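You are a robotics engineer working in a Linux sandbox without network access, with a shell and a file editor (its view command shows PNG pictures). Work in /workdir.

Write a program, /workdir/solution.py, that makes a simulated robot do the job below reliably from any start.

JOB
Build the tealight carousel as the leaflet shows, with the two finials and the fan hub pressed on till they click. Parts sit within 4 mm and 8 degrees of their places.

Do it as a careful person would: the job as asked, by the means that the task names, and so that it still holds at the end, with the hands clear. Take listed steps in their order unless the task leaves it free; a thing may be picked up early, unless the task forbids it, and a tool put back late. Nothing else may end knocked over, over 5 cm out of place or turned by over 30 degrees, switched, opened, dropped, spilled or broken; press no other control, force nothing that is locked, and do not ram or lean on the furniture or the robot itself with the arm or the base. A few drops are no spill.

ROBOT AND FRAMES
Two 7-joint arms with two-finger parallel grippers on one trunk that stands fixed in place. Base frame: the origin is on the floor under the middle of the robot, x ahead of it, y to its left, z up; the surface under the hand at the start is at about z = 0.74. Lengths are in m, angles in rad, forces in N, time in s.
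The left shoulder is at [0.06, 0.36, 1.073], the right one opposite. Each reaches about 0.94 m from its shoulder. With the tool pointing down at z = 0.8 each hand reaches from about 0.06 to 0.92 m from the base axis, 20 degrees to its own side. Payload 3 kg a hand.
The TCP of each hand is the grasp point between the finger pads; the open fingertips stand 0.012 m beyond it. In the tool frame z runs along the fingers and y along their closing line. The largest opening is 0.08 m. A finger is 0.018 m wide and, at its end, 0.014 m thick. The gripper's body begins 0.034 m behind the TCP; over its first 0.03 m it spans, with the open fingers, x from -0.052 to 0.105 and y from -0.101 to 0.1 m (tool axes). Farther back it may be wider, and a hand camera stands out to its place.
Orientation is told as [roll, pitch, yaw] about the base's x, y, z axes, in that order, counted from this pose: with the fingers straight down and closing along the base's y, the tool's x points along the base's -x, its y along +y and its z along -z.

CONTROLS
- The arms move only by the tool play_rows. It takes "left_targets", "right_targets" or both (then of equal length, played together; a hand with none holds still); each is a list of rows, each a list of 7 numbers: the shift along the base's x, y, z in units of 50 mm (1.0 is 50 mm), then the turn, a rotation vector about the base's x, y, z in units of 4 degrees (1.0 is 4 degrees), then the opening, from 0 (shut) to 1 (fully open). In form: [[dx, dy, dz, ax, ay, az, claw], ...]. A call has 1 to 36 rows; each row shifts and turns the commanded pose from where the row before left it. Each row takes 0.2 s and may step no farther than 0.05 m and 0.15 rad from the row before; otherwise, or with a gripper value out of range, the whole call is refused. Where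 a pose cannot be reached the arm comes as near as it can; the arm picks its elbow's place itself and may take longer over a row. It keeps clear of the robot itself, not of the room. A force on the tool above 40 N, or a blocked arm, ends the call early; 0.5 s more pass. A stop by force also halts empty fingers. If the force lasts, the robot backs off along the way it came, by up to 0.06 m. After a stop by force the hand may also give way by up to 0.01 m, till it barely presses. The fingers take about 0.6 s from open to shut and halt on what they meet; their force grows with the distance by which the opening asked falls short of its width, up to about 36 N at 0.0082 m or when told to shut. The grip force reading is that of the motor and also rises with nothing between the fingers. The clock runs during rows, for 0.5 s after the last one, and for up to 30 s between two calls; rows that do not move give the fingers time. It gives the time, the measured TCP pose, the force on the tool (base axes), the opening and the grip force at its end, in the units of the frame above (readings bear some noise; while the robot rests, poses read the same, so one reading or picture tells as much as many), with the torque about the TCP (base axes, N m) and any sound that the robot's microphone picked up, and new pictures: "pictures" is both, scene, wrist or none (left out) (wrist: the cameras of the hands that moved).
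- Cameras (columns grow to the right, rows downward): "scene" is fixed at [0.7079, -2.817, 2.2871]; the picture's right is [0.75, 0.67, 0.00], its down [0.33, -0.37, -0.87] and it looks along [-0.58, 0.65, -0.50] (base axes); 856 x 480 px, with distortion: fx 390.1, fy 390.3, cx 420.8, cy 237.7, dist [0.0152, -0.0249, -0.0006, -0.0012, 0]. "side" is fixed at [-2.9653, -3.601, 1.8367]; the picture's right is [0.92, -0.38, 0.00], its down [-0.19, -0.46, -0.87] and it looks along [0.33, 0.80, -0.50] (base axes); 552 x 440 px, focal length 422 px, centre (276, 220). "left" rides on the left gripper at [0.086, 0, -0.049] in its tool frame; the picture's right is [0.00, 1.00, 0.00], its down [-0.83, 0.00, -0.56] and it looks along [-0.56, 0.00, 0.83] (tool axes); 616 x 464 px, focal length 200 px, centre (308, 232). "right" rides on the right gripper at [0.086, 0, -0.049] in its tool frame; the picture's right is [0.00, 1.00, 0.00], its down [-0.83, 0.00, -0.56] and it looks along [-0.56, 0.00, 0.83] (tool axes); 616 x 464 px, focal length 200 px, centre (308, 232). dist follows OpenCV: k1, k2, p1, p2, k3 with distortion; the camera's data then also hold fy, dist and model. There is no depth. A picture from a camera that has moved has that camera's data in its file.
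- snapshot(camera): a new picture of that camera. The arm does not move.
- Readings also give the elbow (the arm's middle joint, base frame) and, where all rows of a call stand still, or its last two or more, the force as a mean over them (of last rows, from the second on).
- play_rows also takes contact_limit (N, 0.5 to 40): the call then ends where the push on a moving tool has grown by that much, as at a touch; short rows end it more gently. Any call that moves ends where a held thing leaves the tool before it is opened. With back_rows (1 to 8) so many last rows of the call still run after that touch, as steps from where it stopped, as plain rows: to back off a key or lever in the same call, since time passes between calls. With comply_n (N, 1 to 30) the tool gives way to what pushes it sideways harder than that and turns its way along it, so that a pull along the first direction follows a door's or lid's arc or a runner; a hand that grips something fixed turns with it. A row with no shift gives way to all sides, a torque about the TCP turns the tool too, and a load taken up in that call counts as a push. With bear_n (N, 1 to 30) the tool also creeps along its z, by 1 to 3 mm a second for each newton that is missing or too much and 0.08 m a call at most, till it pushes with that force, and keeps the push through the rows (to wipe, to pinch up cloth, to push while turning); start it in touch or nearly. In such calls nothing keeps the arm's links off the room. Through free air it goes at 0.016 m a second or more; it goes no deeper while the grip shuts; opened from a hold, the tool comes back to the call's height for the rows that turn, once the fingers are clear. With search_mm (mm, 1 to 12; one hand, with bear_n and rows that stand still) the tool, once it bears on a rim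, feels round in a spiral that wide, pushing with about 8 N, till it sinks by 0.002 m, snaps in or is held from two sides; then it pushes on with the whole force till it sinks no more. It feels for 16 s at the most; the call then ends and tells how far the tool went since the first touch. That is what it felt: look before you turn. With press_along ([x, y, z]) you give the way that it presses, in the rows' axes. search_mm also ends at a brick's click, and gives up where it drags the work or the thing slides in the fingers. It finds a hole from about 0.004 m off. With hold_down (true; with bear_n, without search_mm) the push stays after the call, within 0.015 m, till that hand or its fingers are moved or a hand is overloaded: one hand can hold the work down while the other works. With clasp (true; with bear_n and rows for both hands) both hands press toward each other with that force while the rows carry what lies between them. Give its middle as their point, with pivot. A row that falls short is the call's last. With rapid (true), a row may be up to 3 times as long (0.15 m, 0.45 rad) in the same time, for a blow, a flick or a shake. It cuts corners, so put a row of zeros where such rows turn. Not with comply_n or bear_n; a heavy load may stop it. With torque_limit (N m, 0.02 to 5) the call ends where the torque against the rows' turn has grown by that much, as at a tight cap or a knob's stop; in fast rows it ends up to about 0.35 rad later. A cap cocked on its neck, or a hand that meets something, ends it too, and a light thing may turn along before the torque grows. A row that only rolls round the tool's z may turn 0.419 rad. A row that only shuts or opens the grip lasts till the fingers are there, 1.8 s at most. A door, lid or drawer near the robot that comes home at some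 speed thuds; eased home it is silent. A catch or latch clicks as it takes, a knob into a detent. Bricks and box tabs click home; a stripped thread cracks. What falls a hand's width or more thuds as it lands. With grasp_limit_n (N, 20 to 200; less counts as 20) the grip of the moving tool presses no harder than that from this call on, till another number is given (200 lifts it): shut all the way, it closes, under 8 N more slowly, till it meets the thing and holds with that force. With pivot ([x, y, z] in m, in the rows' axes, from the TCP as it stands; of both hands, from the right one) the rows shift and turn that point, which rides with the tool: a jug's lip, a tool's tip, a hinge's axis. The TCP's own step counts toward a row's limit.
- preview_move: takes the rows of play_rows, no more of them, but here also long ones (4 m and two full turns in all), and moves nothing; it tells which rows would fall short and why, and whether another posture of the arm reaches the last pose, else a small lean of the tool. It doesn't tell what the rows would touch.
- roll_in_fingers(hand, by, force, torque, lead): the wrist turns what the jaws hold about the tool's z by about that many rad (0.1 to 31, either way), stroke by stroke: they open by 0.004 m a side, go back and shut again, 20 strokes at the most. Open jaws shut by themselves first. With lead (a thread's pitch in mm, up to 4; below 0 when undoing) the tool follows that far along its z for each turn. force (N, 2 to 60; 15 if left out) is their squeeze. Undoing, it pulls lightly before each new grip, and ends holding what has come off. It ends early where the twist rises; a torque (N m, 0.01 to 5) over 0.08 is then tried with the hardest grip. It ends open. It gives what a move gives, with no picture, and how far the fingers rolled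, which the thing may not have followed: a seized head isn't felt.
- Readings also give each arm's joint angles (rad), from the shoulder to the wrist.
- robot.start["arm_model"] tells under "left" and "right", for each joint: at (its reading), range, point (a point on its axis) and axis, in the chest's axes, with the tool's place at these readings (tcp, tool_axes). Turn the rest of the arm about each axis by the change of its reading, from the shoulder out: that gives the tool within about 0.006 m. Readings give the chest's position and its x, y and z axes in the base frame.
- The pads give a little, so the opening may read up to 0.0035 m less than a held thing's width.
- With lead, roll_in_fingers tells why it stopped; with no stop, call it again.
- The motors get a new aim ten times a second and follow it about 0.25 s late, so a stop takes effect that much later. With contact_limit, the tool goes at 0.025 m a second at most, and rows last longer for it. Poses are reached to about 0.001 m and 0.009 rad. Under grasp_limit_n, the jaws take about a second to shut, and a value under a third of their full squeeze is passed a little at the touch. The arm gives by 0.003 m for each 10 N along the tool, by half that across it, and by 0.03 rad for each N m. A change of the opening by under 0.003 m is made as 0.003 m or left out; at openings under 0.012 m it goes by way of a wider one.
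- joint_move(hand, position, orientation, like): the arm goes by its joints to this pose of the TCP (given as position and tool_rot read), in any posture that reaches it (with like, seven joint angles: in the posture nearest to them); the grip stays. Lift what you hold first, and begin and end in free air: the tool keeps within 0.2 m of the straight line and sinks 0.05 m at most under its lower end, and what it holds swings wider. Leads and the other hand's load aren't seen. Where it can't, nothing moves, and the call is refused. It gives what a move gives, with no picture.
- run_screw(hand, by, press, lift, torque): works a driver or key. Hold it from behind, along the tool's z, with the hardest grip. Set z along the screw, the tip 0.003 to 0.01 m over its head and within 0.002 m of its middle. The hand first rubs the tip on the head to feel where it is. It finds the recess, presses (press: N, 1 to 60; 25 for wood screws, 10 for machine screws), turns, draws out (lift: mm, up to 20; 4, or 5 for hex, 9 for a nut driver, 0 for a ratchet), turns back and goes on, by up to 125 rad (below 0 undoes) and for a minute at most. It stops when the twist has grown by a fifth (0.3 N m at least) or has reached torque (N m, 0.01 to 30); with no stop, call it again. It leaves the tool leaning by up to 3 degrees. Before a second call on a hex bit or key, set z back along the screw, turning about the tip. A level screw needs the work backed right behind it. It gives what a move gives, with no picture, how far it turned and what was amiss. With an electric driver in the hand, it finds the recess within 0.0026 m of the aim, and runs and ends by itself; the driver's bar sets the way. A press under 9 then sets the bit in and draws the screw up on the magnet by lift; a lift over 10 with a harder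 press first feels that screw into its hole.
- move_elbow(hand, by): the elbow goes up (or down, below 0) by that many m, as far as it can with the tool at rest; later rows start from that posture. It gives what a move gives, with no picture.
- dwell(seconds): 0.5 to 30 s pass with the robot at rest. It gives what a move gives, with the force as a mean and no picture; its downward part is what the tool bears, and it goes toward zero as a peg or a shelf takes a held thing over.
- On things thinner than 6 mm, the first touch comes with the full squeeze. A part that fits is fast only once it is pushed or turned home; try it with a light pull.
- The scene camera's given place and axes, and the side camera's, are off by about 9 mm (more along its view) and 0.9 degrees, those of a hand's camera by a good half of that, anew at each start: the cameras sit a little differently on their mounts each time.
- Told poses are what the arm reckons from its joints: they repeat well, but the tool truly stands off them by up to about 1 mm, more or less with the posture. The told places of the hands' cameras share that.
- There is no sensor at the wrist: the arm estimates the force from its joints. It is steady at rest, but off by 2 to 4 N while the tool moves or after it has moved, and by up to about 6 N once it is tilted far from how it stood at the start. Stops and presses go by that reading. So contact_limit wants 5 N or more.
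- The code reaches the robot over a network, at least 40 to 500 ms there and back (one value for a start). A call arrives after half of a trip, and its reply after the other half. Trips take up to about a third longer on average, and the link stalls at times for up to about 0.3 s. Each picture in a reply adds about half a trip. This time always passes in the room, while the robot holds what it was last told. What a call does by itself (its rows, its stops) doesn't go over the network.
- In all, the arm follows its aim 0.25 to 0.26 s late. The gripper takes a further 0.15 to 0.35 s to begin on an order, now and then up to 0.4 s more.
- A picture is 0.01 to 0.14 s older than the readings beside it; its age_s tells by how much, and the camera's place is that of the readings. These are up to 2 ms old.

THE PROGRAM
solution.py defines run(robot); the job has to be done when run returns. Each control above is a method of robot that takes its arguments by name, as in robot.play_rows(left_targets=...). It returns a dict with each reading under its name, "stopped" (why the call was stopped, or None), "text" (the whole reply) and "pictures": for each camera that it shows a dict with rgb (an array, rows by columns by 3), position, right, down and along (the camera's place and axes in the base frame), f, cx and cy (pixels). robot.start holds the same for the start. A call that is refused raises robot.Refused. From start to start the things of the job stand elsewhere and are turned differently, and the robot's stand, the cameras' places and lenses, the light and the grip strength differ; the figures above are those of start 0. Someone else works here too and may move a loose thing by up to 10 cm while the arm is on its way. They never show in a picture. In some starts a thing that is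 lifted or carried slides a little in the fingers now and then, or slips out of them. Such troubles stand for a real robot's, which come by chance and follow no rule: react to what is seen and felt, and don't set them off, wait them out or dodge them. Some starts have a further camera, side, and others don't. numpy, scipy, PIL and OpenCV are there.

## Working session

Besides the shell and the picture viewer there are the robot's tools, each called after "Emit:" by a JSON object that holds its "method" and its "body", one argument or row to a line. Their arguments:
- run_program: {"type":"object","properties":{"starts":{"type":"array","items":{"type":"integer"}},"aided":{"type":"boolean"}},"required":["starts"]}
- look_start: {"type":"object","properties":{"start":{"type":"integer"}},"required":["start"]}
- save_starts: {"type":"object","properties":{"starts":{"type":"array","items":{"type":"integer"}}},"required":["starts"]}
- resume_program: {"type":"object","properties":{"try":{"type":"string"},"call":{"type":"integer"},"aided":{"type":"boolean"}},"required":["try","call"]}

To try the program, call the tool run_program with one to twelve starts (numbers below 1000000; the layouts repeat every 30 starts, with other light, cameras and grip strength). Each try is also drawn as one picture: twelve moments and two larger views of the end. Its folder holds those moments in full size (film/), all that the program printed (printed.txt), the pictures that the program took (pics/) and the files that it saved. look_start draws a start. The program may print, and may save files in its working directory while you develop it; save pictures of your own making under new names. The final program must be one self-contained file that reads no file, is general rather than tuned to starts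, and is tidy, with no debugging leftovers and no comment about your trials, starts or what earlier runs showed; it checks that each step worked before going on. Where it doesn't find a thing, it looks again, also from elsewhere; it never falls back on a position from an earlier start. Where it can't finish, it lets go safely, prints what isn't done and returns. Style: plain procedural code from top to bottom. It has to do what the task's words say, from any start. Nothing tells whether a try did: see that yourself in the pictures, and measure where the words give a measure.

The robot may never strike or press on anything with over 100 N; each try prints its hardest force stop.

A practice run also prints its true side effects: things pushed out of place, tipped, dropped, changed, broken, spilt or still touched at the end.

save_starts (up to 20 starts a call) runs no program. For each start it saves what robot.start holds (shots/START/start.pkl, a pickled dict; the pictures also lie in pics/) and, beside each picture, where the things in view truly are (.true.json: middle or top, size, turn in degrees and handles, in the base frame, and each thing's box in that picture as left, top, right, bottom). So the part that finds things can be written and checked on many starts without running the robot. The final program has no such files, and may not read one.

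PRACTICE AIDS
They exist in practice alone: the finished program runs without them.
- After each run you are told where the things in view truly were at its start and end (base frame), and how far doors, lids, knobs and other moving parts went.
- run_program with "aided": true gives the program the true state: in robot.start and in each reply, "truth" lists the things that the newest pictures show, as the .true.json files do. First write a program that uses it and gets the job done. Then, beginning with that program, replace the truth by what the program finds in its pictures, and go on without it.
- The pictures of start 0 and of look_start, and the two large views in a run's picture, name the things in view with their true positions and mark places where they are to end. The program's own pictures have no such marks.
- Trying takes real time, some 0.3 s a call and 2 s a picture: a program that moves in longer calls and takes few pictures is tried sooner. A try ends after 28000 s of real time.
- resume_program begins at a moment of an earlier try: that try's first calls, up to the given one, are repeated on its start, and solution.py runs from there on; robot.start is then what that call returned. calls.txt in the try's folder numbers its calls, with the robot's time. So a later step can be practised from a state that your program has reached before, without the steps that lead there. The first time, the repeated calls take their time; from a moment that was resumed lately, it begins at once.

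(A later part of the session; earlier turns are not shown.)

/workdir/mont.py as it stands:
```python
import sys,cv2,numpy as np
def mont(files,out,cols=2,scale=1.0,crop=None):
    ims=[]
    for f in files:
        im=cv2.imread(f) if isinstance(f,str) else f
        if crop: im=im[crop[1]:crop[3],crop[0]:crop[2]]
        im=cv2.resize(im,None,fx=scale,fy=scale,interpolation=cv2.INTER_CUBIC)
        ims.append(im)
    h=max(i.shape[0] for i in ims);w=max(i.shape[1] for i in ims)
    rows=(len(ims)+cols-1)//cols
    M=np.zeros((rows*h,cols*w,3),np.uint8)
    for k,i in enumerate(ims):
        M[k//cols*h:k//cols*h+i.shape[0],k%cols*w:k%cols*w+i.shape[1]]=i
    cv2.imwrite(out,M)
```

View /workdir/v/r.png

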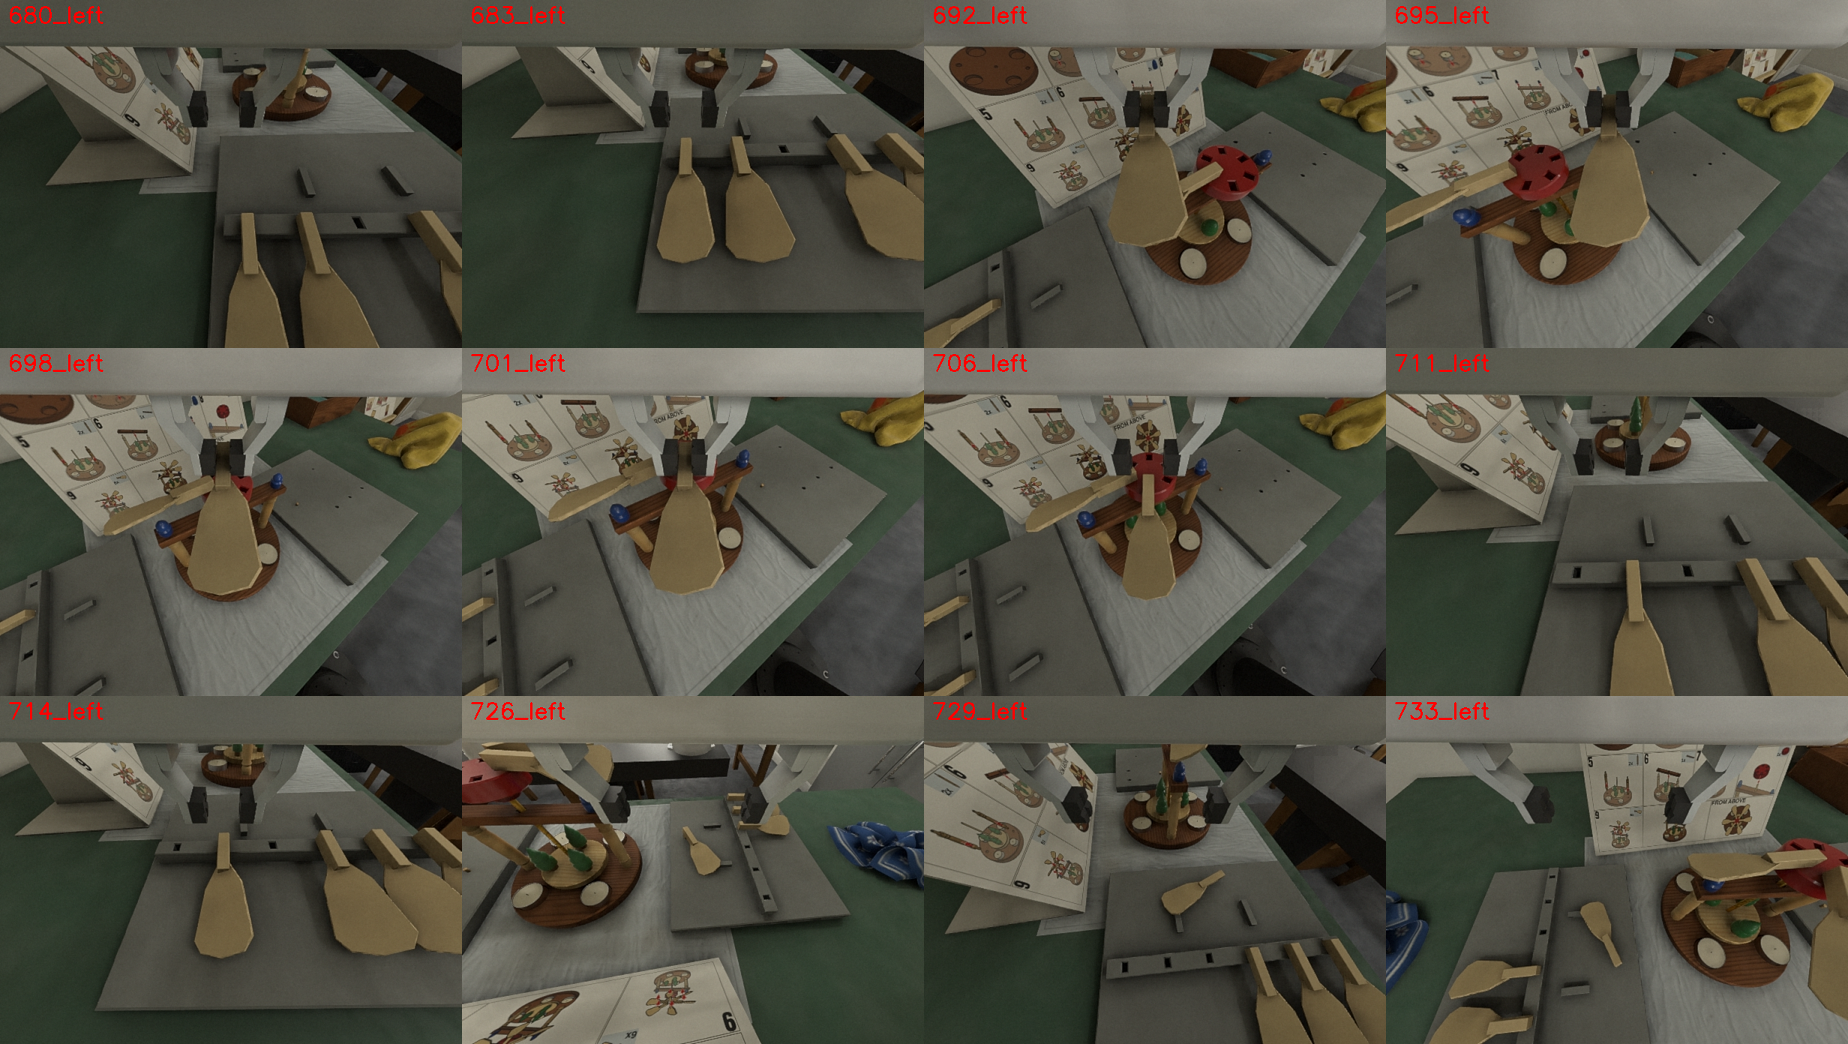

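```bash
cd /workdir && cat src/g_grasp.py src/f_survey.py
```

```text
# ---------------------------------------------------------------- choosing a grasp

# Where the pads may take each part (the best point first), its width there and how far it goes into its place (mm).
GRIPS = {
    "tealight": (block([0], [0], (12, 9, 6, 3)), 38, 7), "turntable": (block([0], [0], (113, 85, 60)), 5.4, 14),
    "tree": (block([0], [0], [12.5]), 23, 8), "pillar": (block([0], [0], (86, 50)), 17.5, 14),
    "beam": (block((0, 35, -35, 65, -65), [0], [7]), 24, 37), "finial": (block([0], [0], [5.5]), 15, 8),
    "hub": (block([0], [0], [18]), 58, 8), "vane": (block([14], [0], [5.5]), 10, 10),
}
LEANS = [0] + [side * lean for lean in (8, 15, 22, 30, 38, 46, 55, 65) for side in (1, -1)]
# Where the hand can't take a part squarely, it may take it with so much roll.
ROLLS = [0, 11, -11, 24, -24]
# The tilts at which a part may be set down to be taken anew: it then stands, or falls upright or onto its rim.
RELEASES = {"tealight": (0, 15, 30, 45, 90, 105), "hub": (0, 30, 60, 86, 98), "finial": (0, 15), "tree": (0,)}
UNREACHABLE = {hand: [] for hand in HANDS}


def opening_for(kind):
    return round((GRIPS[kind][1] + 12) * MM, 3)


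def entry_of(kind):
    return GRIPS[kind][2] * MM


def grasps(kind, tumbled, roll):
    """Tool poses in a part's frame, each with its cost; more of them for a part that has fallen over."""
    period, points = PARTS[kind]["period"] or 15, GRIPS[kind][0]
    spins = range(0, period, 180 if period >= 180 else 15)
    leans = range(-180, 180, 5) if tumbled else LEANS
    return [(abs(lean) / (100 if tumbled else 25) + (depth * MM + norm(point - points[0])) / 0.02,
             frame(point, spin, roll=roll) @ frame(pitch=lean) @ FINGERS_DOWN @ frame([0, 0, -depth * MM]))
            for point, spin, lean, depth in product(points, spins, leans, (3.5, 6.5, 9.5))]


def spare_places(thing, slants):
    """Clear spots on the base and the trays for a part at these tilts."""
    kind, now = thing["kind"], tilt(thing["pose"])
    corners = np.vstack([each for _, each in PARTS[kind]["pieces"]])
    middle = (corners.min(axis=0) + corners.max(axis=0)) / 2
    room = solid([turned(*((norm(corners - middle, axis=1).max() / MM + 15, z) for z in (4, 60)))])
    spots = [known("base")[0]["pose"][:3, 3]] + [
        spot for tray in known("tray") + known("rack")
        for spot in apply(tray["pose"], block(range(-108, 109, 54), range(-88, 89, 88), [0]))]
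    spots = [spot for spot in spots if gap(room, frame(spot), others(thing)) > 0.001]
    places = []
    for slant, pose in product(slants, alike(kind, thing["pose"])[::1 if PARTS[kind]["period"] else 24]):
        righted = nudged(pose, np.r_[-pose[:3, 3], (now - slant) * toward(heading(pose[:3, 2]) - 90)])
        for each in (frame(yaw=yaw) @ righted for yaw in range(0, 360, 20)):
            foot = np.r_[apply(each, middle)[:2], apply(each, corners)[:, 2].min()]
            places += [dict(cost=slant / 45, pose=shifted(each, spot - foot), host=None) for spot in spots]
    return places


def righting_places(thing):
    """Where a part that has fallen over can be left more upright.

    A finial is let go of a little higher, as the fingertips reach below it. A tree rights itself in a pillar's hole.
    """
    kind, now, base = thing["kind"], tilt(thing["pose"]), known("base")[0]
    places = spare_places(thing, [slant for slant in RELEASES.get(kind, ()) if slant < now - 10])
    if kind == "finial":
        places = [dict(place, pose=raised(place["pose"], 0.004)) for place in places]
    if kind == "tree" and now > 30:
        for spot, yaw, slant in product(PILLAR_SPOTS, range(0, 360, 15), range(-18, 19, 9)):
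            leaning = frame((abs(slant) / 8 - 5) * MM * UP, yaw, slant) @ frame(5 * MM * UP)
            places.append(dict(cost=abs(slant) / 30, pose=base["pose"] @ spot @ leaning, host=base))
    return places


def strains(hand, tools):
    """How awkward each of these tool poses is for the arm."""
    lean, turn, (length, bend) = lean_of(tools), twist(hand, tools), stretch(hand, tools)
    barred = (lean > MOST_LEAN - 10) | (turn > 157) | (bend < BENT_BACK) | (length > STRETCHED)
    barred |= np.minimum(length, stretch(hand, raised(tools, 0.035))[0]) < FOLDED
    barred |= norm(tools[:, :2, 3] - SHOULDERS[hand][:2] * [1, -1], axis=1) < 0.36
    barred |= (tools[:, 2, :3] @ np.vstack(PALM[:-1]).T).min(axis=1) + tools[:, 2, 3] < STATE["table"] + 0.005
    for pose in UNREACHABLE[hand]:
        barred |= (norm(tools[:, :, 3] - pose[:, 3], axis=1) < 0.01) & (norm(tools - pose, axis=(1, 2)) < 0.3)
    cost = (turn / 180) ** 2 + (lean / 60) ** 2 + 8 * np.abs(length - np.clip(length, 0.25, 0.57))
    return np.where(barred, np.inf, cost + np.maximum(10 - bend, 0) / 20)


def crowding(tool, opening, things):
    """How tight the open hand's way straight down to a pose is."""
    total = 0
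    for lift in (0, 0.008, 0.025, 0.05, 0.09):
        for shape, least in ((fingers(opening), 1.4 * MM), (solid_of("palm"), 5 * MM)):
            room = gap(shape, raised(tool, lift), things)
            if room < least:
                return np.inf
            total += 0.4 * least * (1 / room - 1 / FAR)
    return total


def easiest(tools, costs, bound, opening, things):
    """Which of the tool poses is the cheapest with its crowding added, if any is under the bound, and its cost."""
    best = None
    for index in np.argsort(costs):
        if costs[index] + 0.5 >= bound:
            break
        cost = costs[index] + crowding(tools[index], opening, things)
        if cost < bound:
            best, bound = index, cost
    return best, bound


def choose(thing, sources, targets, roll):
    """The best way to get a thing from one of these poses to one of the targets: hand, pose, grasp and target."""
    if not (sources and targets):
        return None
    kind, options = thing["kind"], []
    sources, places = np.array(sources), np.array([target["pose"] for target in targets])
    for cost, grasp in grasps(kind, tilt(thing["pose"]) > 10, roll):
        for hand in HANDS:
            taking = strains(hand, sources @ grasp) + cost + 0.1 * (hand != STATE["hand"])
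            if taking.min() < np.inf:
                giving = strains(hand, places @ grasp) + [target["cost"] for target in targets]
                options.append((taking.min() + giving.min(), hand, grasp, taking, giving))
    best, bound = None, np.inf
    for least, hand, grasp, taking, giving in sorted(options, key=itemgetter(0)):
        if least + 1.0 >= bound:
            break
        source, first = easiest(sources @ grasp, taking, bound - giving.min(), opening_for(kind), STATE["things"])
        if source is not None:
            target, second = easiest(places @ grasp, giving, bound - first, opening_for(kind), others(thing))
            if target is not None:
                best, bound = (hand, sources[source], grasp, targets[target]), first + second
    note("choose", kind, "roll", roll, round(bound, 2), *(best and (best[0], coordinates(best[0], best[1] @ best[2]).round(3), coordinates(best[0], best[3]["pose"] @ best[2]).round(3), "tilt", round(tilt(best[3]["pose"]))) or ()))  #DEV
    return best


def destinations(thing):
    """Yields where a part may go: to its place, else more upright, else as it lies to where either can be done."""
    homes = free_places(thing["kind"])
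    yield homes
    upright = righting_places(thing)
    yield upright
    stages = [place["pose"] for place in spare_places(thing, [tilt(thing["pose"])])]
    for _ in range(4):
        choice = choose(thing, stages, homes + [dict(place, cost=place["cost"] + 1) for place in upright], 0)
        if choice is None:
            break
        yield [dict(cost=0, pose=pose, host=None) for pose in alike(thing["kind"], choice[1])]
        stages = [pose for pose in stages if apart(pose, choice[1]) > 0.1]


def plan(thing, targets, roll):
    """A choice of hand, grasp and target that the robot says it can reach."""
    for _ in range(16):
        choice = choose(thing, alike(thing["kind"], thing["pose"]), targets, roll)
        if choice is None:
            break
        hand, source, grasp, target = choice
        make_room(hand)
        raise_elbow(hand)
        poses = [aim_of(hand)]
        for tool in (source @ grasp, target["pose"] @ grasp):
            poses += way(hand, poses[-1], tool, tool[2, 3] + 0.1)
            if not feasible(hand, poses):
                if not unfold(hand):
                    UNREACHABLE[hand].append(tool)
                break
        else:
            return choice
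    return None


# ---------------------------------------------------------------- finding the kit

# How many there are of each part and how high its middle stands over the table in the tray (mm).
KIT = {"hub": (1, 33), "finial": (2, 25), "tree": (3, 38), "turntable": (1, 27), "pillar": (2, 75), "beam": (1, 30),
       "vane": (6, 36), "tealight": (4, 25)}
PALE_WOOD = {"turntable", "pillar", "vane"}
# The support above which a sighting leaves no doubt.
SURE = 0.68
# Views for calibrating: yaw from the arm's bearing, lean, roll, and the camera's distance and height from the base.
BASE_VIEWS = [(0, 0, 0, 0.10, 0.27), (-80, 0, 0, 0.06, 0.20), (0, 0, 20, 0.06, 0.20), (80, 0, 0, 0.06, 0.20),
              (0, 25, 0, 0.14, 0.16), (0, -20, 0, 0.0, 0.22)]
# Views of each side of the table: the camera's place from the base's middle, yaw and lean.
SIDE_VIEWS = {
    "left": [((-0.30, 0.20, 0.15), 0, -20), ((-0.08, 0.04, 0.18), 70, 0), ((-0.03, 0.22, 0.20), 0, 0),
             ((0.06, 0.40, 0.20), -90, 0), ((0.23, 0.22, 0.21), -165, 0)],
    "right": [((-0.18, -0.25, 0.22), 0, 0), ((-0.05, -0.52, 0.22), 60, 0), ((0.0, -0.28, 0.24), -45, 0)],
}


def white_of(pixels):
    """The colour of the lighter half of the grey among these pixels."""
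    grey = pixels[np.ptp(np.log(pixels + 0.02), axis=1) < 0.25]
    return np.median(grey[grey.sum(axis=1) >= np.median(grey.sum(axis=1))], axis=0)


def balance(hand, views, points):
    """Sets the hand's white from the grey that its views show at these points."""
    pixels = [project(view, points) for view in views]
    ARMS[hand]["white"] = white_of(np.vstack(
        [sample(view["rgb"], each)[sample(view["free"], each) > 0.99] for view, each in zip(views, pixels)]))
    for view in views:
        view.update(white=np.float32(ARMS[hand]["white"]), maps={})


def find_base():
    """Finds the base and the leaflet roughly, at first from where the hands stand."""
    table = lattice([0.58, 0, STATE["table"]], [0.26, 0.4, 0], 0.01)
    for attempt in range(3):
        views = []
        for hand, side in zip(HANDS, (1, -1)):
            if attempt:
                move(hand, frame([0.25 + 0.15 * attempt, side * 0.2, 1.1], -side * 15) @ FINGERS_DOWN)
            views.append(view_here(hand))
            balance(hand, views[-1:], table)
        base, score = find_flat(views, "base", table + 0.02 * UP, [-90])
        behind = lattice(base[:3, 3] + [0.18, 0, -0.02], [0.09, 0.16, 0], 0.01)
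        leaflet, shown = find_flat(views, "leaflet", behind, range(-9, 10, 3))
        if score > 0.35 and shown > 0.15:
            STATE["things"] += [dict(kind="base", pose=base, host=None), dict(kind="leaflet", pose=leaflet, host=None)]
            return True
    return False


def calibrate(hand):
    """Finds the hand camera's white and its true place on the hand by looking at the base. Gives the views."""
    base = known("base")[0]
    views = []
    for extra in (0.0, 0.03):
        bearing = heading(base["pose"][:3, 3] - SHOULDERS[hand])
        for turn, lean, roll, back, height in BASE_VIEWS:
            place = base["pose"][:3, 3] - (back + extra) * toward(bearing + turn) + (height + extra) * UP
            place[2] = max(place[2], STATE["table"] + 0.235) if turn or roll else place[2]
            views += look_from(hand, camera_at(place, bearing + turn, lean, roll))
        if len(views) < 4:
            continue
        balance(hand, views, apply(base["pose"], ring(120, -20)))
        start = find_flat(views[:1], "base", lattice(base["pose"][:3, 3], [0.12, 0.12, 0], 0.008), [-90])[0]
        ARMS[hand]["mount"], pose, good = solve_mount(views, start)
        if good > 0.7:
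            base["pose"], STATE["table"] = pose, pose[2, 3] - 0.02
            return [aim_view(view, ARMS[hand]["mount"]) for view in views]
    return []


def missing(kind):
    return len(known(kind)) < KIT[kind][0]


def likely_places(views, part, places, turns):
    """Those of the places that show most of the part's colour, and how well it shows there in each of the turns."""
    colour, inside = probes(part)
    if "spot" in part and len(turns) > 1:
        shown = np.max([colour_score([view], colour, places[:, None] + part["spot"]) for view in views], axis=0)
    else:
        shown = colour_score(views, colour, places[:, None])
    places = places[np.argsort(-shown)[:np.clip(np.sum(shown > 0.2), 1, 12000 if len(turns) < 5 else 3000)]]
    scores = np.vstack([pose_scores(views, part, some[:, None], turns)
                        for some in np.array_split(places, len(places) * len(turns) // 8000 + 1)])
    if "spot" in part:
        heights = (part["pieces"][0][1] - inside.mean(axis=0)) @ turns[:, 2].T
        scores *= resting(places[:, 2:] + heights.min(axis=0))
    return places, scores


def sightings(views, kind, part, places, tumbled):
    """Yields poses at which the views may show a part that is missing, each with its support, the likeliest first."""
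    fakes = {"leaflet", kind} | (PALE_WOOD if kind in PALE_WOOD else set())
    backdrop = fakes | {"base"} if kind == "beam" else fakes
    turns, inside = attitudes(part, tumbled), probes(part)[1]
    middle = frame(inside.mean(axis=0))
    sway = 15 if tumbled and "lies" not in part else 3 if tumbled or part["period"] >= 180 else 0
    play = [4, 4, 4, sway, sway, 12 if sway else 0]
    ends = [middle @ frame(roll=roll) @ inv(middle) for roll in ((0, 180) if tumbled and "spot" not in part else [0])]
    places, scores = likely_places(without(views, backdrop), part, places, turns)
    fits = 0
    while missing(kind) and scores.max() > 0.3 and fits < 14:
        place, turn = np.unravel_index(np.argmax(scores), scores.shape)
        scores[norm(places - places[place], axis=1) < 0.01] = 0
        pose, score = climb(without(views, backdrop), part, places[place], turns[turn], play)
        promising = score > (0.45 if kind == "tealight" and tilt(pose) < 30 else 0.35)
        fits += 1 if promising else 0.2
        if promising:
            pose, good = max((best_fit(without(views, fakes), bare(part) if tumbled else part,
                                       along_axis(part, pose @ end), play) for end in ends), key=itemgetter(1))
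            note("  cand", kind, tumbled, ((pose @ middle)[:3, 3] - known("base")[0]["pose"][:3, 3]) / MM, round(tilt(pose)), "score %.2f good %.2f low %.1f" % (score, good, (apply(pose, solid_of(kind)["points"])[:, 2].min() - STATE["table"]) / MM), plausible(kind, pose))  #DEV
            yield pose, good
            scores[cdist(places, apply(pose, inside)).min(axis=1) < (0.014 if good > SURE else 0)] = 0


def admit(kind, pose):
    """Notes a part that has been sighted, if one is missing and it can lie there."""
    if missing(kind) and plausible(kind, pose):
        place = place_of(kind, pose, 0.008 if kind in PINS else 0.003)
        STATE["things"].append(dict(kind=kind, pose=pose, host=place and place["host"]))


def seek(views, kind, centre, reach):
    """Looks in the views for those of a kind that are missing, upright at first, and notes the ones that it finds.

    It takes a doubtful sighting only if no better one turns up.
    """
    doubtful = []
    passes = [(PARTS[kind], False), (PARTS[kind], True)] + [(UNDERSIDE, True)] * (kind == "tealight")
    for part, tumbled in passes:
        places = lattice([*centre[:2], STATE["table"] + (25 if tumbled else KIT[kind][1]) * MM], [*reach, 0.02], 0.004)
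        if any(thing["host"] for thing in known("turntable")):
            aloft = lattice(raised(known("base")[0]["pose"], 0.1)[:3, 3], [0.11, 0.11, 0.07], 0.005)
            places = np.vstack([places, aloft[(np.abs(aloft - centre)[:, :2] < reach).all(axis=1)]])
        for pose, good in sightings(views, kind, part, places, tumbled) if views and missing(kind) else ():
            if good > part.get("sure", SURE):
                admit(kind, pose)
            elif good > 0.5:
                doubtful.append((pose, good - 0.05 * tumbled))
    for pose, _ in sorted(doubtful, key=itemgetter(1), reverse=True):
        admit(kind, pose)


def find_leaflet(views):
    behind = lattice(known("base")[0]["pose"][:3, 3] + [0.18, 0, -0.02], [0.09, 0.16, 0], 0.01)
    rough = find_flat(views, "leaflet", behind, range(-9, 10, 3))[0]
    known("leaflet")[0]["pose"] = fit(views, PARTS["leaflet"], rough, [8, 8, 0, 0, 0, 3])[0]


def find_support(thing, views, least):
    """Finds the base or a tray within a hand's width of where it is thought to be."""
    part, pose = as_seen(thing), thing["pose"]
    views = without(unhidden(views, thing), ["leaflet"])
    yaws = heading(pose[:, 0]) + np.arange(-15, 16, 3)
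    rough = find_flat(views, thing["kind"], lattice(pose[:3, 3], [0.12, 0.12, 0], 0.01), yaws)[0]
    if thing["kind"] == "base":
        rough[:3, :3] = pose[:3, :3]
        rough = fit(views, dict(part, holes=[]), rough, [8, 8, 0, 0, 0, 0], (14, 7, 3))[0]
        rough = spin_onto_holes(views, part, rough) if len(part["holes"]) > 2 else rough
        pose, good = fit(views, part, rough, [2, 2, 0, 0, 0, 2])
    else:
        pose, good = max((fit(views, part, shifted(rough, by), [8, 8, 0, 0, 0, 3], (14, 7, 3, 2))
                          for by in lattice([0, 0, 0], [0.02, 0.02, 0], 0.02)), key=itemgetter(1))
    note("support", thing["kind"], round(good, 2), step_between(thing["pose"], pose) / [MM, MM, MM, 1, 1, 1])  #DEV
    if good > least:
        carry_along(thing, pose)


def survey(hand, views):
    """Finds the tray on the hand's side and the parts on and round it."""
    middle, side = known("base")[0]["pose"][:3, 3], 1 if hand == "left" else -1
    for place, yaw, lean in SIDE_VIEWS[hand]:
        views = views + look_from(hand, camera_at(middle + place, yaw, lean))
    for kind in KIT:
        if (kind in ("beam", "vane", "tealight")) == (hand == "left"):
            seek(views, kind, middle + [0, side * 0.3, 0], [0.3, 0.28])
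    tray = dict(kind="rack" if hand == "left" else "tray", pose=frame(middle + [-0.03, side * 0.28, -0.002]), host=None)
    find_support(tray, views, 0.25)
    STATE["things"].append(tray)
    note("survey", hand, len(views), {kind: len(known(kind)) for kind in KIT})  #DEV
    record("survey", tray, views, tray["pose"], 0)  #DEV


def look_round(centre):
    """Views of a place from several sides, by the nearer hand unless the other one holds a part."""
    hand = min(HANDS, key=lambda each: (not ARMS[each]["held"], norm(centre - SHOULDERS[each])))
    if not ARMS[hand]["held"]:
        ARMS[hand]["opening"] = 0.08
    bearing = heading(centre - SHOULDERS[hand]) + WRIST_MIDDLE[hand]
    place = np.r_[centre[:2], STATE["table"] + 0.225]
    views = [view for yaw in bearing + np.array([-135, -45, 45, 135])
             for view in look_from(hand, camera_at(place - 0.11 * toward(yaw), yaw))]
    for thing in known("base") + known("tray") + known("rack"):
        if views and norm((thing["pose"][:3, 3] - centre)[:2]) < 0.15 and not in_place(thing, views):
            find_support(thing, views, 0.5)
    return views


def search(centre, kinds):
    """Looks round a place, and then ever farther from it, till no part of these kinds is missing."""
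    sweep = lattice(known("base")[0]["pose"][:3, 3] + [-0.03, 0, 0], [0.11, 0.44, 0], 0.22)
    for place in [centre, *sweep[np.argsort(norm(sweep - centre, axis=1))]]:
        views = look_round(place)
        for kind in KIT:
            seek(views, kind, place, [0.18, 0.18])
        note("searched", place, len(views), {kind: len(known(kind)) for kind in KIT})  #DEV
        record("search", known("base")[0], views, known("base")[0]["pose"], 0)  #DEV
        if not any(map(missing, kinds)):
            break


def take_stock():
    """Finds the base, calibrates both cameras on it and finds the parts. Tells if the work can begin."""
    if not find_base():
        return False
    seen = []
    for hand in ("right", "left"):
        views = calibrate(hand)
        if not views:
            return False
        seen += views
        find_leaflet(seen)
        survey(hand, views)
    if any(map(missing, KIT)):
        search(known("base")[0]["pose"][:3, 3], KIT)
    return True
```

```bash
cd /workdir && cat src/b_parts.py src/e_things.py
```

```text
# ---------------------------------------------------------------- the parts

# Colours after white balance: log red/green, log blue/green, tolerance, least and most brightness.
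COLOURS = {
    "brown": (0.43, -0.43, 0.15, 0, 9), "pine": (0.16, -0.33, 0.12, 0, 9), "beech": (0.25, -0.44, 0.15, 0, 9),
    "red": (1.05, -0.08, 0.45, 0, 9), "green": (-0.62, -0.55, 0.29, 0, 9), "blue": (-0.35, 0.55, 0.37, 0, 9),
    "brass": (0.28, -0.90, 0.42, 0, 9), "wax": (0.055, -0.135, 0.07, 0.35, 9), "metal": (0.0, 0.0, 0.12, 0, 9),
    "paper": (0.035, -0.075, 0.08, 0.55, 9), "grey": (0.0, -0.02, 0.08, 0.15, 0.85),
}
PILLAR_SPOTS = [frame([x * MM, 0, 0]) for x in (-80, 80)]
TEALIGHT_SPOTS = [frame(MM * (75 * toward(angle) - 7 * UP)) for angle in (50, 130, 230, 310)]
TREE_SPOTS = [frame(MM * (31 * toward(angle) + 14.5 * UP)) for angle in (30, 150, 270)]
VANE_SPOTS = [frame(MM * (21 * toward(angle) + 25.5 * UP), angle) for angle in range(0, 360, 60)]
BLADE = np.vstack([block([x], (-y, y), (-1.1, 1.1)) for x, y in ((25, 5), (47, 16), (85, 21), (93, 15), (96, 0.1))])
BLADE_SPOT = frame([0, 0, 6 * MM], roll=25)
SHEET = frame(pitch=-60)

# Each thing: its convex pieces with their colours (None: mostly hidden, as a peg in its hole), the outlines of its
# holes, and after how many degrees round its upright axis it looks the same (0: always). Flat things also give points
# just inside and outside their face. A finial is so nearly round that it fits fairly well in any attitude, so it gives
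# the one tilt at which it lies and needs more support to be sure.
PARTS = {
    "base": dict(
        pieces=[("brown", turned((100, -20), (100, -1.5), (98.5, 0)))], period=180,
        holes=[ring(3.0, -1)] + [apply(spot, ring(5.0, -1)) for spot in PILLAR_SPOTS],
        inside=np.vstack([ring(90, 0)[::4], ring(45, 0)[::8]]), outside=ring(112, -10)[::5]),
    "tray": dict(
        pieces=[("grey", block((-150, 150), (-130, 130), (-18, 0)))], period=180, holes=[],
        inside=border(142, 122, 0), outside=border(162, 142, -9)),
    "rack": dict(
        pieces=[("grey", block((-150, 150), (-130, 130), (-18, 0))), (None, block((-140, 140), (1, 17), (0, 16)))],
        period=360, holes=[], inside=border(142, 122, 0), outside=border(162, 142, -9)),
    "leaflet": dict(
        pieces=[("paper", apply(SHEET, block((5, 305), (-211, 211), (-2, 0)))),
                (None, np.vstack([block((8, 205), (-211, 211), [0]), block([160], (-211, 211), [255])]))],
        period=360, holes=[],
        inside=apply(SHEET, np.vstack([block([12], range(-200, 201, 25), [0]),
                                       block(range(30, 300, 30), (-204, 204), [0])])),
        outside=np.vstack([block([-8], range(-200, 201, 25), [0]),
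                           apply(SHEET, block(range(20, 150, 20), (-222, 222), [0]))])),
    "tealight": dict(
        pieces=[("metal", turned((18.9, 0), (18.9, 15)))], period=0, holes=[],
        faces=[("wax", ring(18.7, 15), 1), ("metal", ring(18.4, 0), -1)], shows="wax", facing=1, spot=ring(4, 0)[::7],
        inside=np.vstack([ring(16, 15)[::3], ring(8, 15)[::8]]), outside=ring(23, 15)[::4]),
    "turntable": dict(
        pieces=[("pine", turned((46.5, 3), (47.6, 4), (47.6, 13.5), (46.5, 14.5))),
                ("brass", turned((2.7, 14.5), (2.7, 131), (1.9, 132))),
                (None, turned((2.7, -14), (2.7, 3)))],
        holes=[apply(spot, ring(3.5, -1)) for spot in TREE_SPOTS], period=120, peg="brass"),
    "tree": dict(
        pieces=[("green", turned((11.6, 8.7), (11.6, 16.3), (9, 23))),
                ("green", turned((9.5, 23), (9.5, 27), (5.8, 34))),
                ("green", turned((6.6, 34), (0.3, 47.5))),
                ("beech", turned((7.3, 0), (7.3, 8.7))), (None, turned((3.4, -8), (3.4, 0)))],
        holes=[], period=0, peg="beech"),
    "pillar": dict(
        pieces=[("beech", turned((7.4, 19), (8.6, 35), (8.6, 62), (7.8, 74))),
                ("beech", turned((8.7, 0), (8.7, 9.3), (7, 13))),
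                ("beech", turned((7, 13), (8.9, 16.5), (7.4, 20))),
                ("beech", turned((7.8, 74), (8.9, 79.5), (7, 83))),
                ("beech", turned((7, 83), (8.8, 87), (8.8, 95))),
                ("beech", turned((3.9, 95), (3.9, 114), (3.1, 115))),
                (None, turned((4.8, -14), (4.8, 0)))],
        holes=[], period=0, peg="beech"),
    "beam": dict(
        pieces=[("brown", np.vstack([block((-93, 93), (-11.9, 11.9), (1.4, 10.6)),
                                     block((-91.6, 91.6), (-10.5, 10.5), (0, 12))]))],
        holes=[ring(3.5, 10.3)] + [apply(spot, ring(4.4, 10.3)) for spot in PILLAR_SPOTS], period=180),
    "finial": dict(
        pieces=[("blue", turned((7.5, 0), (7.5, 9.6))),
                ("blue", turned((6.4, 9.6), (6.4, 14.3), (4.3, 18.4), (0.3, 21.9)))],
        holes=[], period=0, lies=90, sure=0.78),
    "hub": dict(
        pieces=[("red", turned((28.3, 10), (29.1, 10.8), (29.1, 24.7), (28.3, 25.5))),
                ("red", turned((11, 0), (11.8, 0.8), (11.8, 10)))],
        holes=[apply(spot, block((-4.7, 4.7), (-3.1, 3.1), [-0.6])) for spot in VANE_SPOTS], period=60),
    "vane": dict(
        pieces=[("pine", apply(BLADE_SPOT, BLADE)),
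                ("pine", block((-6.1, 35), (-5, 5), (0, 11.7))),
                (None, block((-4.5, 4.5), (-2.8, 2.8), (-10.3, 0)))],
        holes=[], period=360, peg="pine",
        inside=np.vstack([block(range(-3, 50, 8), [0], [6]),
                          apply(BLADE_SPOT, block((52, 70, 88), (-13, 0, 13), [0]))]),
        outside=np.vstack([block((-2, 10, 22), (-15, 15), [6]), block((-15, 104), (-6, 0, 6), [6])])),
}
# A tealight that lies on its face is as grey as the table and shows only by the edge of its bottom.
UNDERSIDE = dict(PARTS["tealight"], shows="edge", facing=-1, spot=ring(18.9, 0)[::3], inside=ring(18.9, 0)[::2],
                 outside=np.vstack([ring(12, 0), ring(27, 0)])[::4])


def bare(part):
    """The part with its peg in sight."""
    return dict(part, pieces=[(colour or part["peg"], corners) for colour, corners in part["pieces"]])


# ---------------------------------------------------------------- keeping track

# The leaflet's steps after the base: each part, what it goes on, and where.
STEPS = {
    "tealight": ("base", TEALIGHT_SPOTS), "turntable": ("base", [frame()]), "tree": ("turntable", TREE_SPOTS),
    "pillar": ("base", PILLAR_SPOTS), "beam": ("base", [frame(95 * MM * UP)]),
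    "finial": ("beam", [raised(spot, 12 * MM) for spot in PILLAR_SPOTS]), "hub": ("turntable", [frame(124 * MM * UP)]),
    "vane": ("hub", VANE_SPOTS),
}
# How far a part may lean in its hole or on its pin.
SWAYS = {"vane": 6, "pillar": 2.5, "turntable": 2.5, "hub": 2.5}


def known(kind):
    return [thing for thing in STATE["things"] if thing["kind"] == kind]


def loose(kind):
    return [thing for thing in known(kind) if not thing["host"]]


def alike(kind, pose):
    """All poses in which a part looks as it does in this one."""
    if not PARTS[kind]["period"] and tilt(pose) > 7:
        return [frame(pose[:3, 3], heading(pose[:3, 2]), tilt(pose)) @ frame(yaw=yaw) for yaw in np.arange(0, 360, 7.5)]
    return [pose @ frame(yaw=yaw) for yaw in range(0, 360, PARTS[kind]["period"] or 15)]


def free_places(kind):
    """Where a part of this kind is still wanted."""
    host_kind, spots = STEPS[kind]
    return [dict(cost=0, pose=pose, host=host) for host in known(host_kind) for spot in spots
            if (host["host"] or host_kind == "base")
            and not any(thing["host"] and apart(thing["pose"], host["pose"] @ spot) < 0.01 for thing in known(kind))
            for pose in alike(kind, host["pose"] @ spot)]


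def place_of(kind, pose, above):
    """The free place in which a part with this pose sits, or up to so much above it; None if there is none."""
    for place in free_places(kind):
        step = step_between(place["pose"], pose)
        spin = step[5] if PARTS[kind]["period"] >= 180 else 0
        if norm(step[:2]) < 0.005 and -0.003 < step[2] < above and tilt(pose) < 8 and abs(spin) < 8:
            return place
    return None


def plausible(kind, pose):
    """Whether a part in this pose rests on something and passes through nothing but its own holes."""
    middle, tumbled = middle_of(dict(kind=kind, pose=pose)), tilt(pose) > 7
    if any(norm(middle_of(other) - middle) < 0.012 for other in known(kind)):
        return False
    if place_of(kind, pose, 0.025):
        return True
    if kind == "tealight" and not resting(apply(pose, solid_of(kind)["points"])[:, 2].min()):
        return False
    room = gap(solid_of(kind, tumbled), pose, others(*known("leaflet")))
    sunk = 0.008 if kind == "tealight" else 0.005
    return -sunk < room and (room < 0.005 or not tumbled and (room < 0.012 or not known("rack")))


def unsink(thing):
    """Corrects the pose of a part that stands on a tray but was measured as a little sunk into it."""
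    for tray in known("tray") + known("rack"):
        pose = thing["pose"]
        sunk = -gap(solid_of(thing["kind"], False), pose, [tray])
        if 0 < sunk < 0.005 and tilt(pose) < 7 and pose[2, 3] > tray["pose"][2, 3] - 0.005:
            thing["pose"] = raised(pose, sunk)


def carry_along(thing, pose):
    """Notes a thing's new pose, and so that of all that sits on it."""
    for other in STATE["things"]:
        if other["host"] is thing:
            carry_along(other, pose @ inv(thing["pose"]) @ other["pose"])
    thing["pose"] = pose


def unhidden(views, thing, *spared):
    """The views with all that may stand in front of the thing masked out, but for the spared things."""
    level, result = middle_of(thing)[2] + 0.002, []
    for view in views:
        held = ARMS[view["hand"]]["held"]
        if held:
            held["pose"] = view["tool"] @ held["hold"]
        result.append(masked(view, [corners for other in others(thing, *spared) if other["kind"] != "leaflet"
                                    for corners in corners_of(other) if corners[:, 2].max() > level]))
    return result


def without(views, kinds):
    """The views with all known things of these kinds masked out."""
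    hidden = [corners for thing in STATE["things"] if thing["kind"] in kinds for corners in corners_of(thing)]
    return [masked(view, hidden) for view in views]


def as_seen(thing):
    """The thing's part without the holes that are filled."""
    part = PARTS[thing["kind"]]
    filled = [other["pose"][:2, 3] for other in STATE["things"] if other["host"] is thing
              or thing["kind"] == "beam" and other["host"]]
    holes = [hole for hole in part["holes"]
             if all(norm(apply(thing["pose"], hole.mean(axis=0))[:2] - each) > 0.009 for each in filled)]
    return dict(part, holes=holes, period=part["period"] if len(holes) == len(part["holes"]) else 30)


def may_be_at(views, part, pose, least):
    """Whether the views show a part at this pose, or too little of the place to tell."""
    edges = [find_edges(view, part, pose, 2) for view in views]
    note("   shown", sum(len(rows) for rows in edges), round(support(views, pose, edges), 2))  #DEV
    return sum(len(rows) for rows in edges) < 25 or support(views, pose, edges) > least


def remeasure(thing, views):
    """The thing's pose as the views show it near where it was."""
    kind, pose, part = thing["kind"], thing["pose"], as_seen(thing)
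    tumbled = tilt(pose) > 7 and not thing["host"]
    sway = 6 if tumbled or kind == "beam" and not thing["host"] else SWAYS.get(kind, 0)
    spin = 6 if tumbled or part["holes"] or part["period"] >= 180 else 0
    start = pose if sway > 3 else frame(pose[:3, 3], heading(pose[:3, 0]))
    if kind == "turntable" and not tumbled:
        start = lean_onto_spindle(views, pose)
    starts = along_axis(PARTS[kind], start) if kind in KIT and not thing["host"] else [start]
    pose, good = best_fit(views, bare(part) if tumbled else part, starts, [4, 4, 3 if tumbled else 1, sway, sway, spin])
    note("locate", thing["kind"], len(views), round(good, 2), (step_between(thing["pose"], pose) / [MM, MM, MM, 1, 1, 1]).round(1), pose[:3, 3], "tilt %.1f" % tilt(pose))  #DEV
    record("locate", thing, views, pose, good)  #DEV
    return pose


def locate(thing, views):
    """Measures a thing anew from close by. Tells if it is there, in the last view too."""
    part, views = as_seen(thing), unhidden(views, thing)
    pose = remeasure(thing, views)
    there = may_be_at(views, part, pose, 0.33) and may_be_at(views[-1:], part, pose, 0.2)
    if there:
        carry_along(thing, pose)
    return there


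def in_place(thing, views):
    """Whether the views agree with where a thing is thought to be."""
    part, views = as_seen(thing), unhidden(views, thing)
    if may_be_at(views, part, thing["pose"], 0.5):
        return True
    pose = remeasure(thing, views)
    moved = norm(middle_of(dict(thing, pose=pose)) - middle_of(thing))
    sway = 0.012 if thing["kind"] == "vane" else 0.006
    return moved < sway and tilt(inv(pose) @ thing["pose"]) < 12 and may_be_at(views, part, pose, 0.4)
```

```bash
cd /workdir && python3 -c "
from mont import mont
import cv2,glob
ims=[]
for n in ['831','834','837','840','844','847','856','859','862','865','869','872']:
    im=cv2.rotate(cv2.imread('runs/056_start203/pics/%s_left.png'%n),cv2.ROTATE_180)
    cv2.putText(im,n,(10,30),0,1,(0,0,255),2)
    ims.append(im)
mont(ims,'v/r.png',4,0.75)
"
```

```text
(no output)
```

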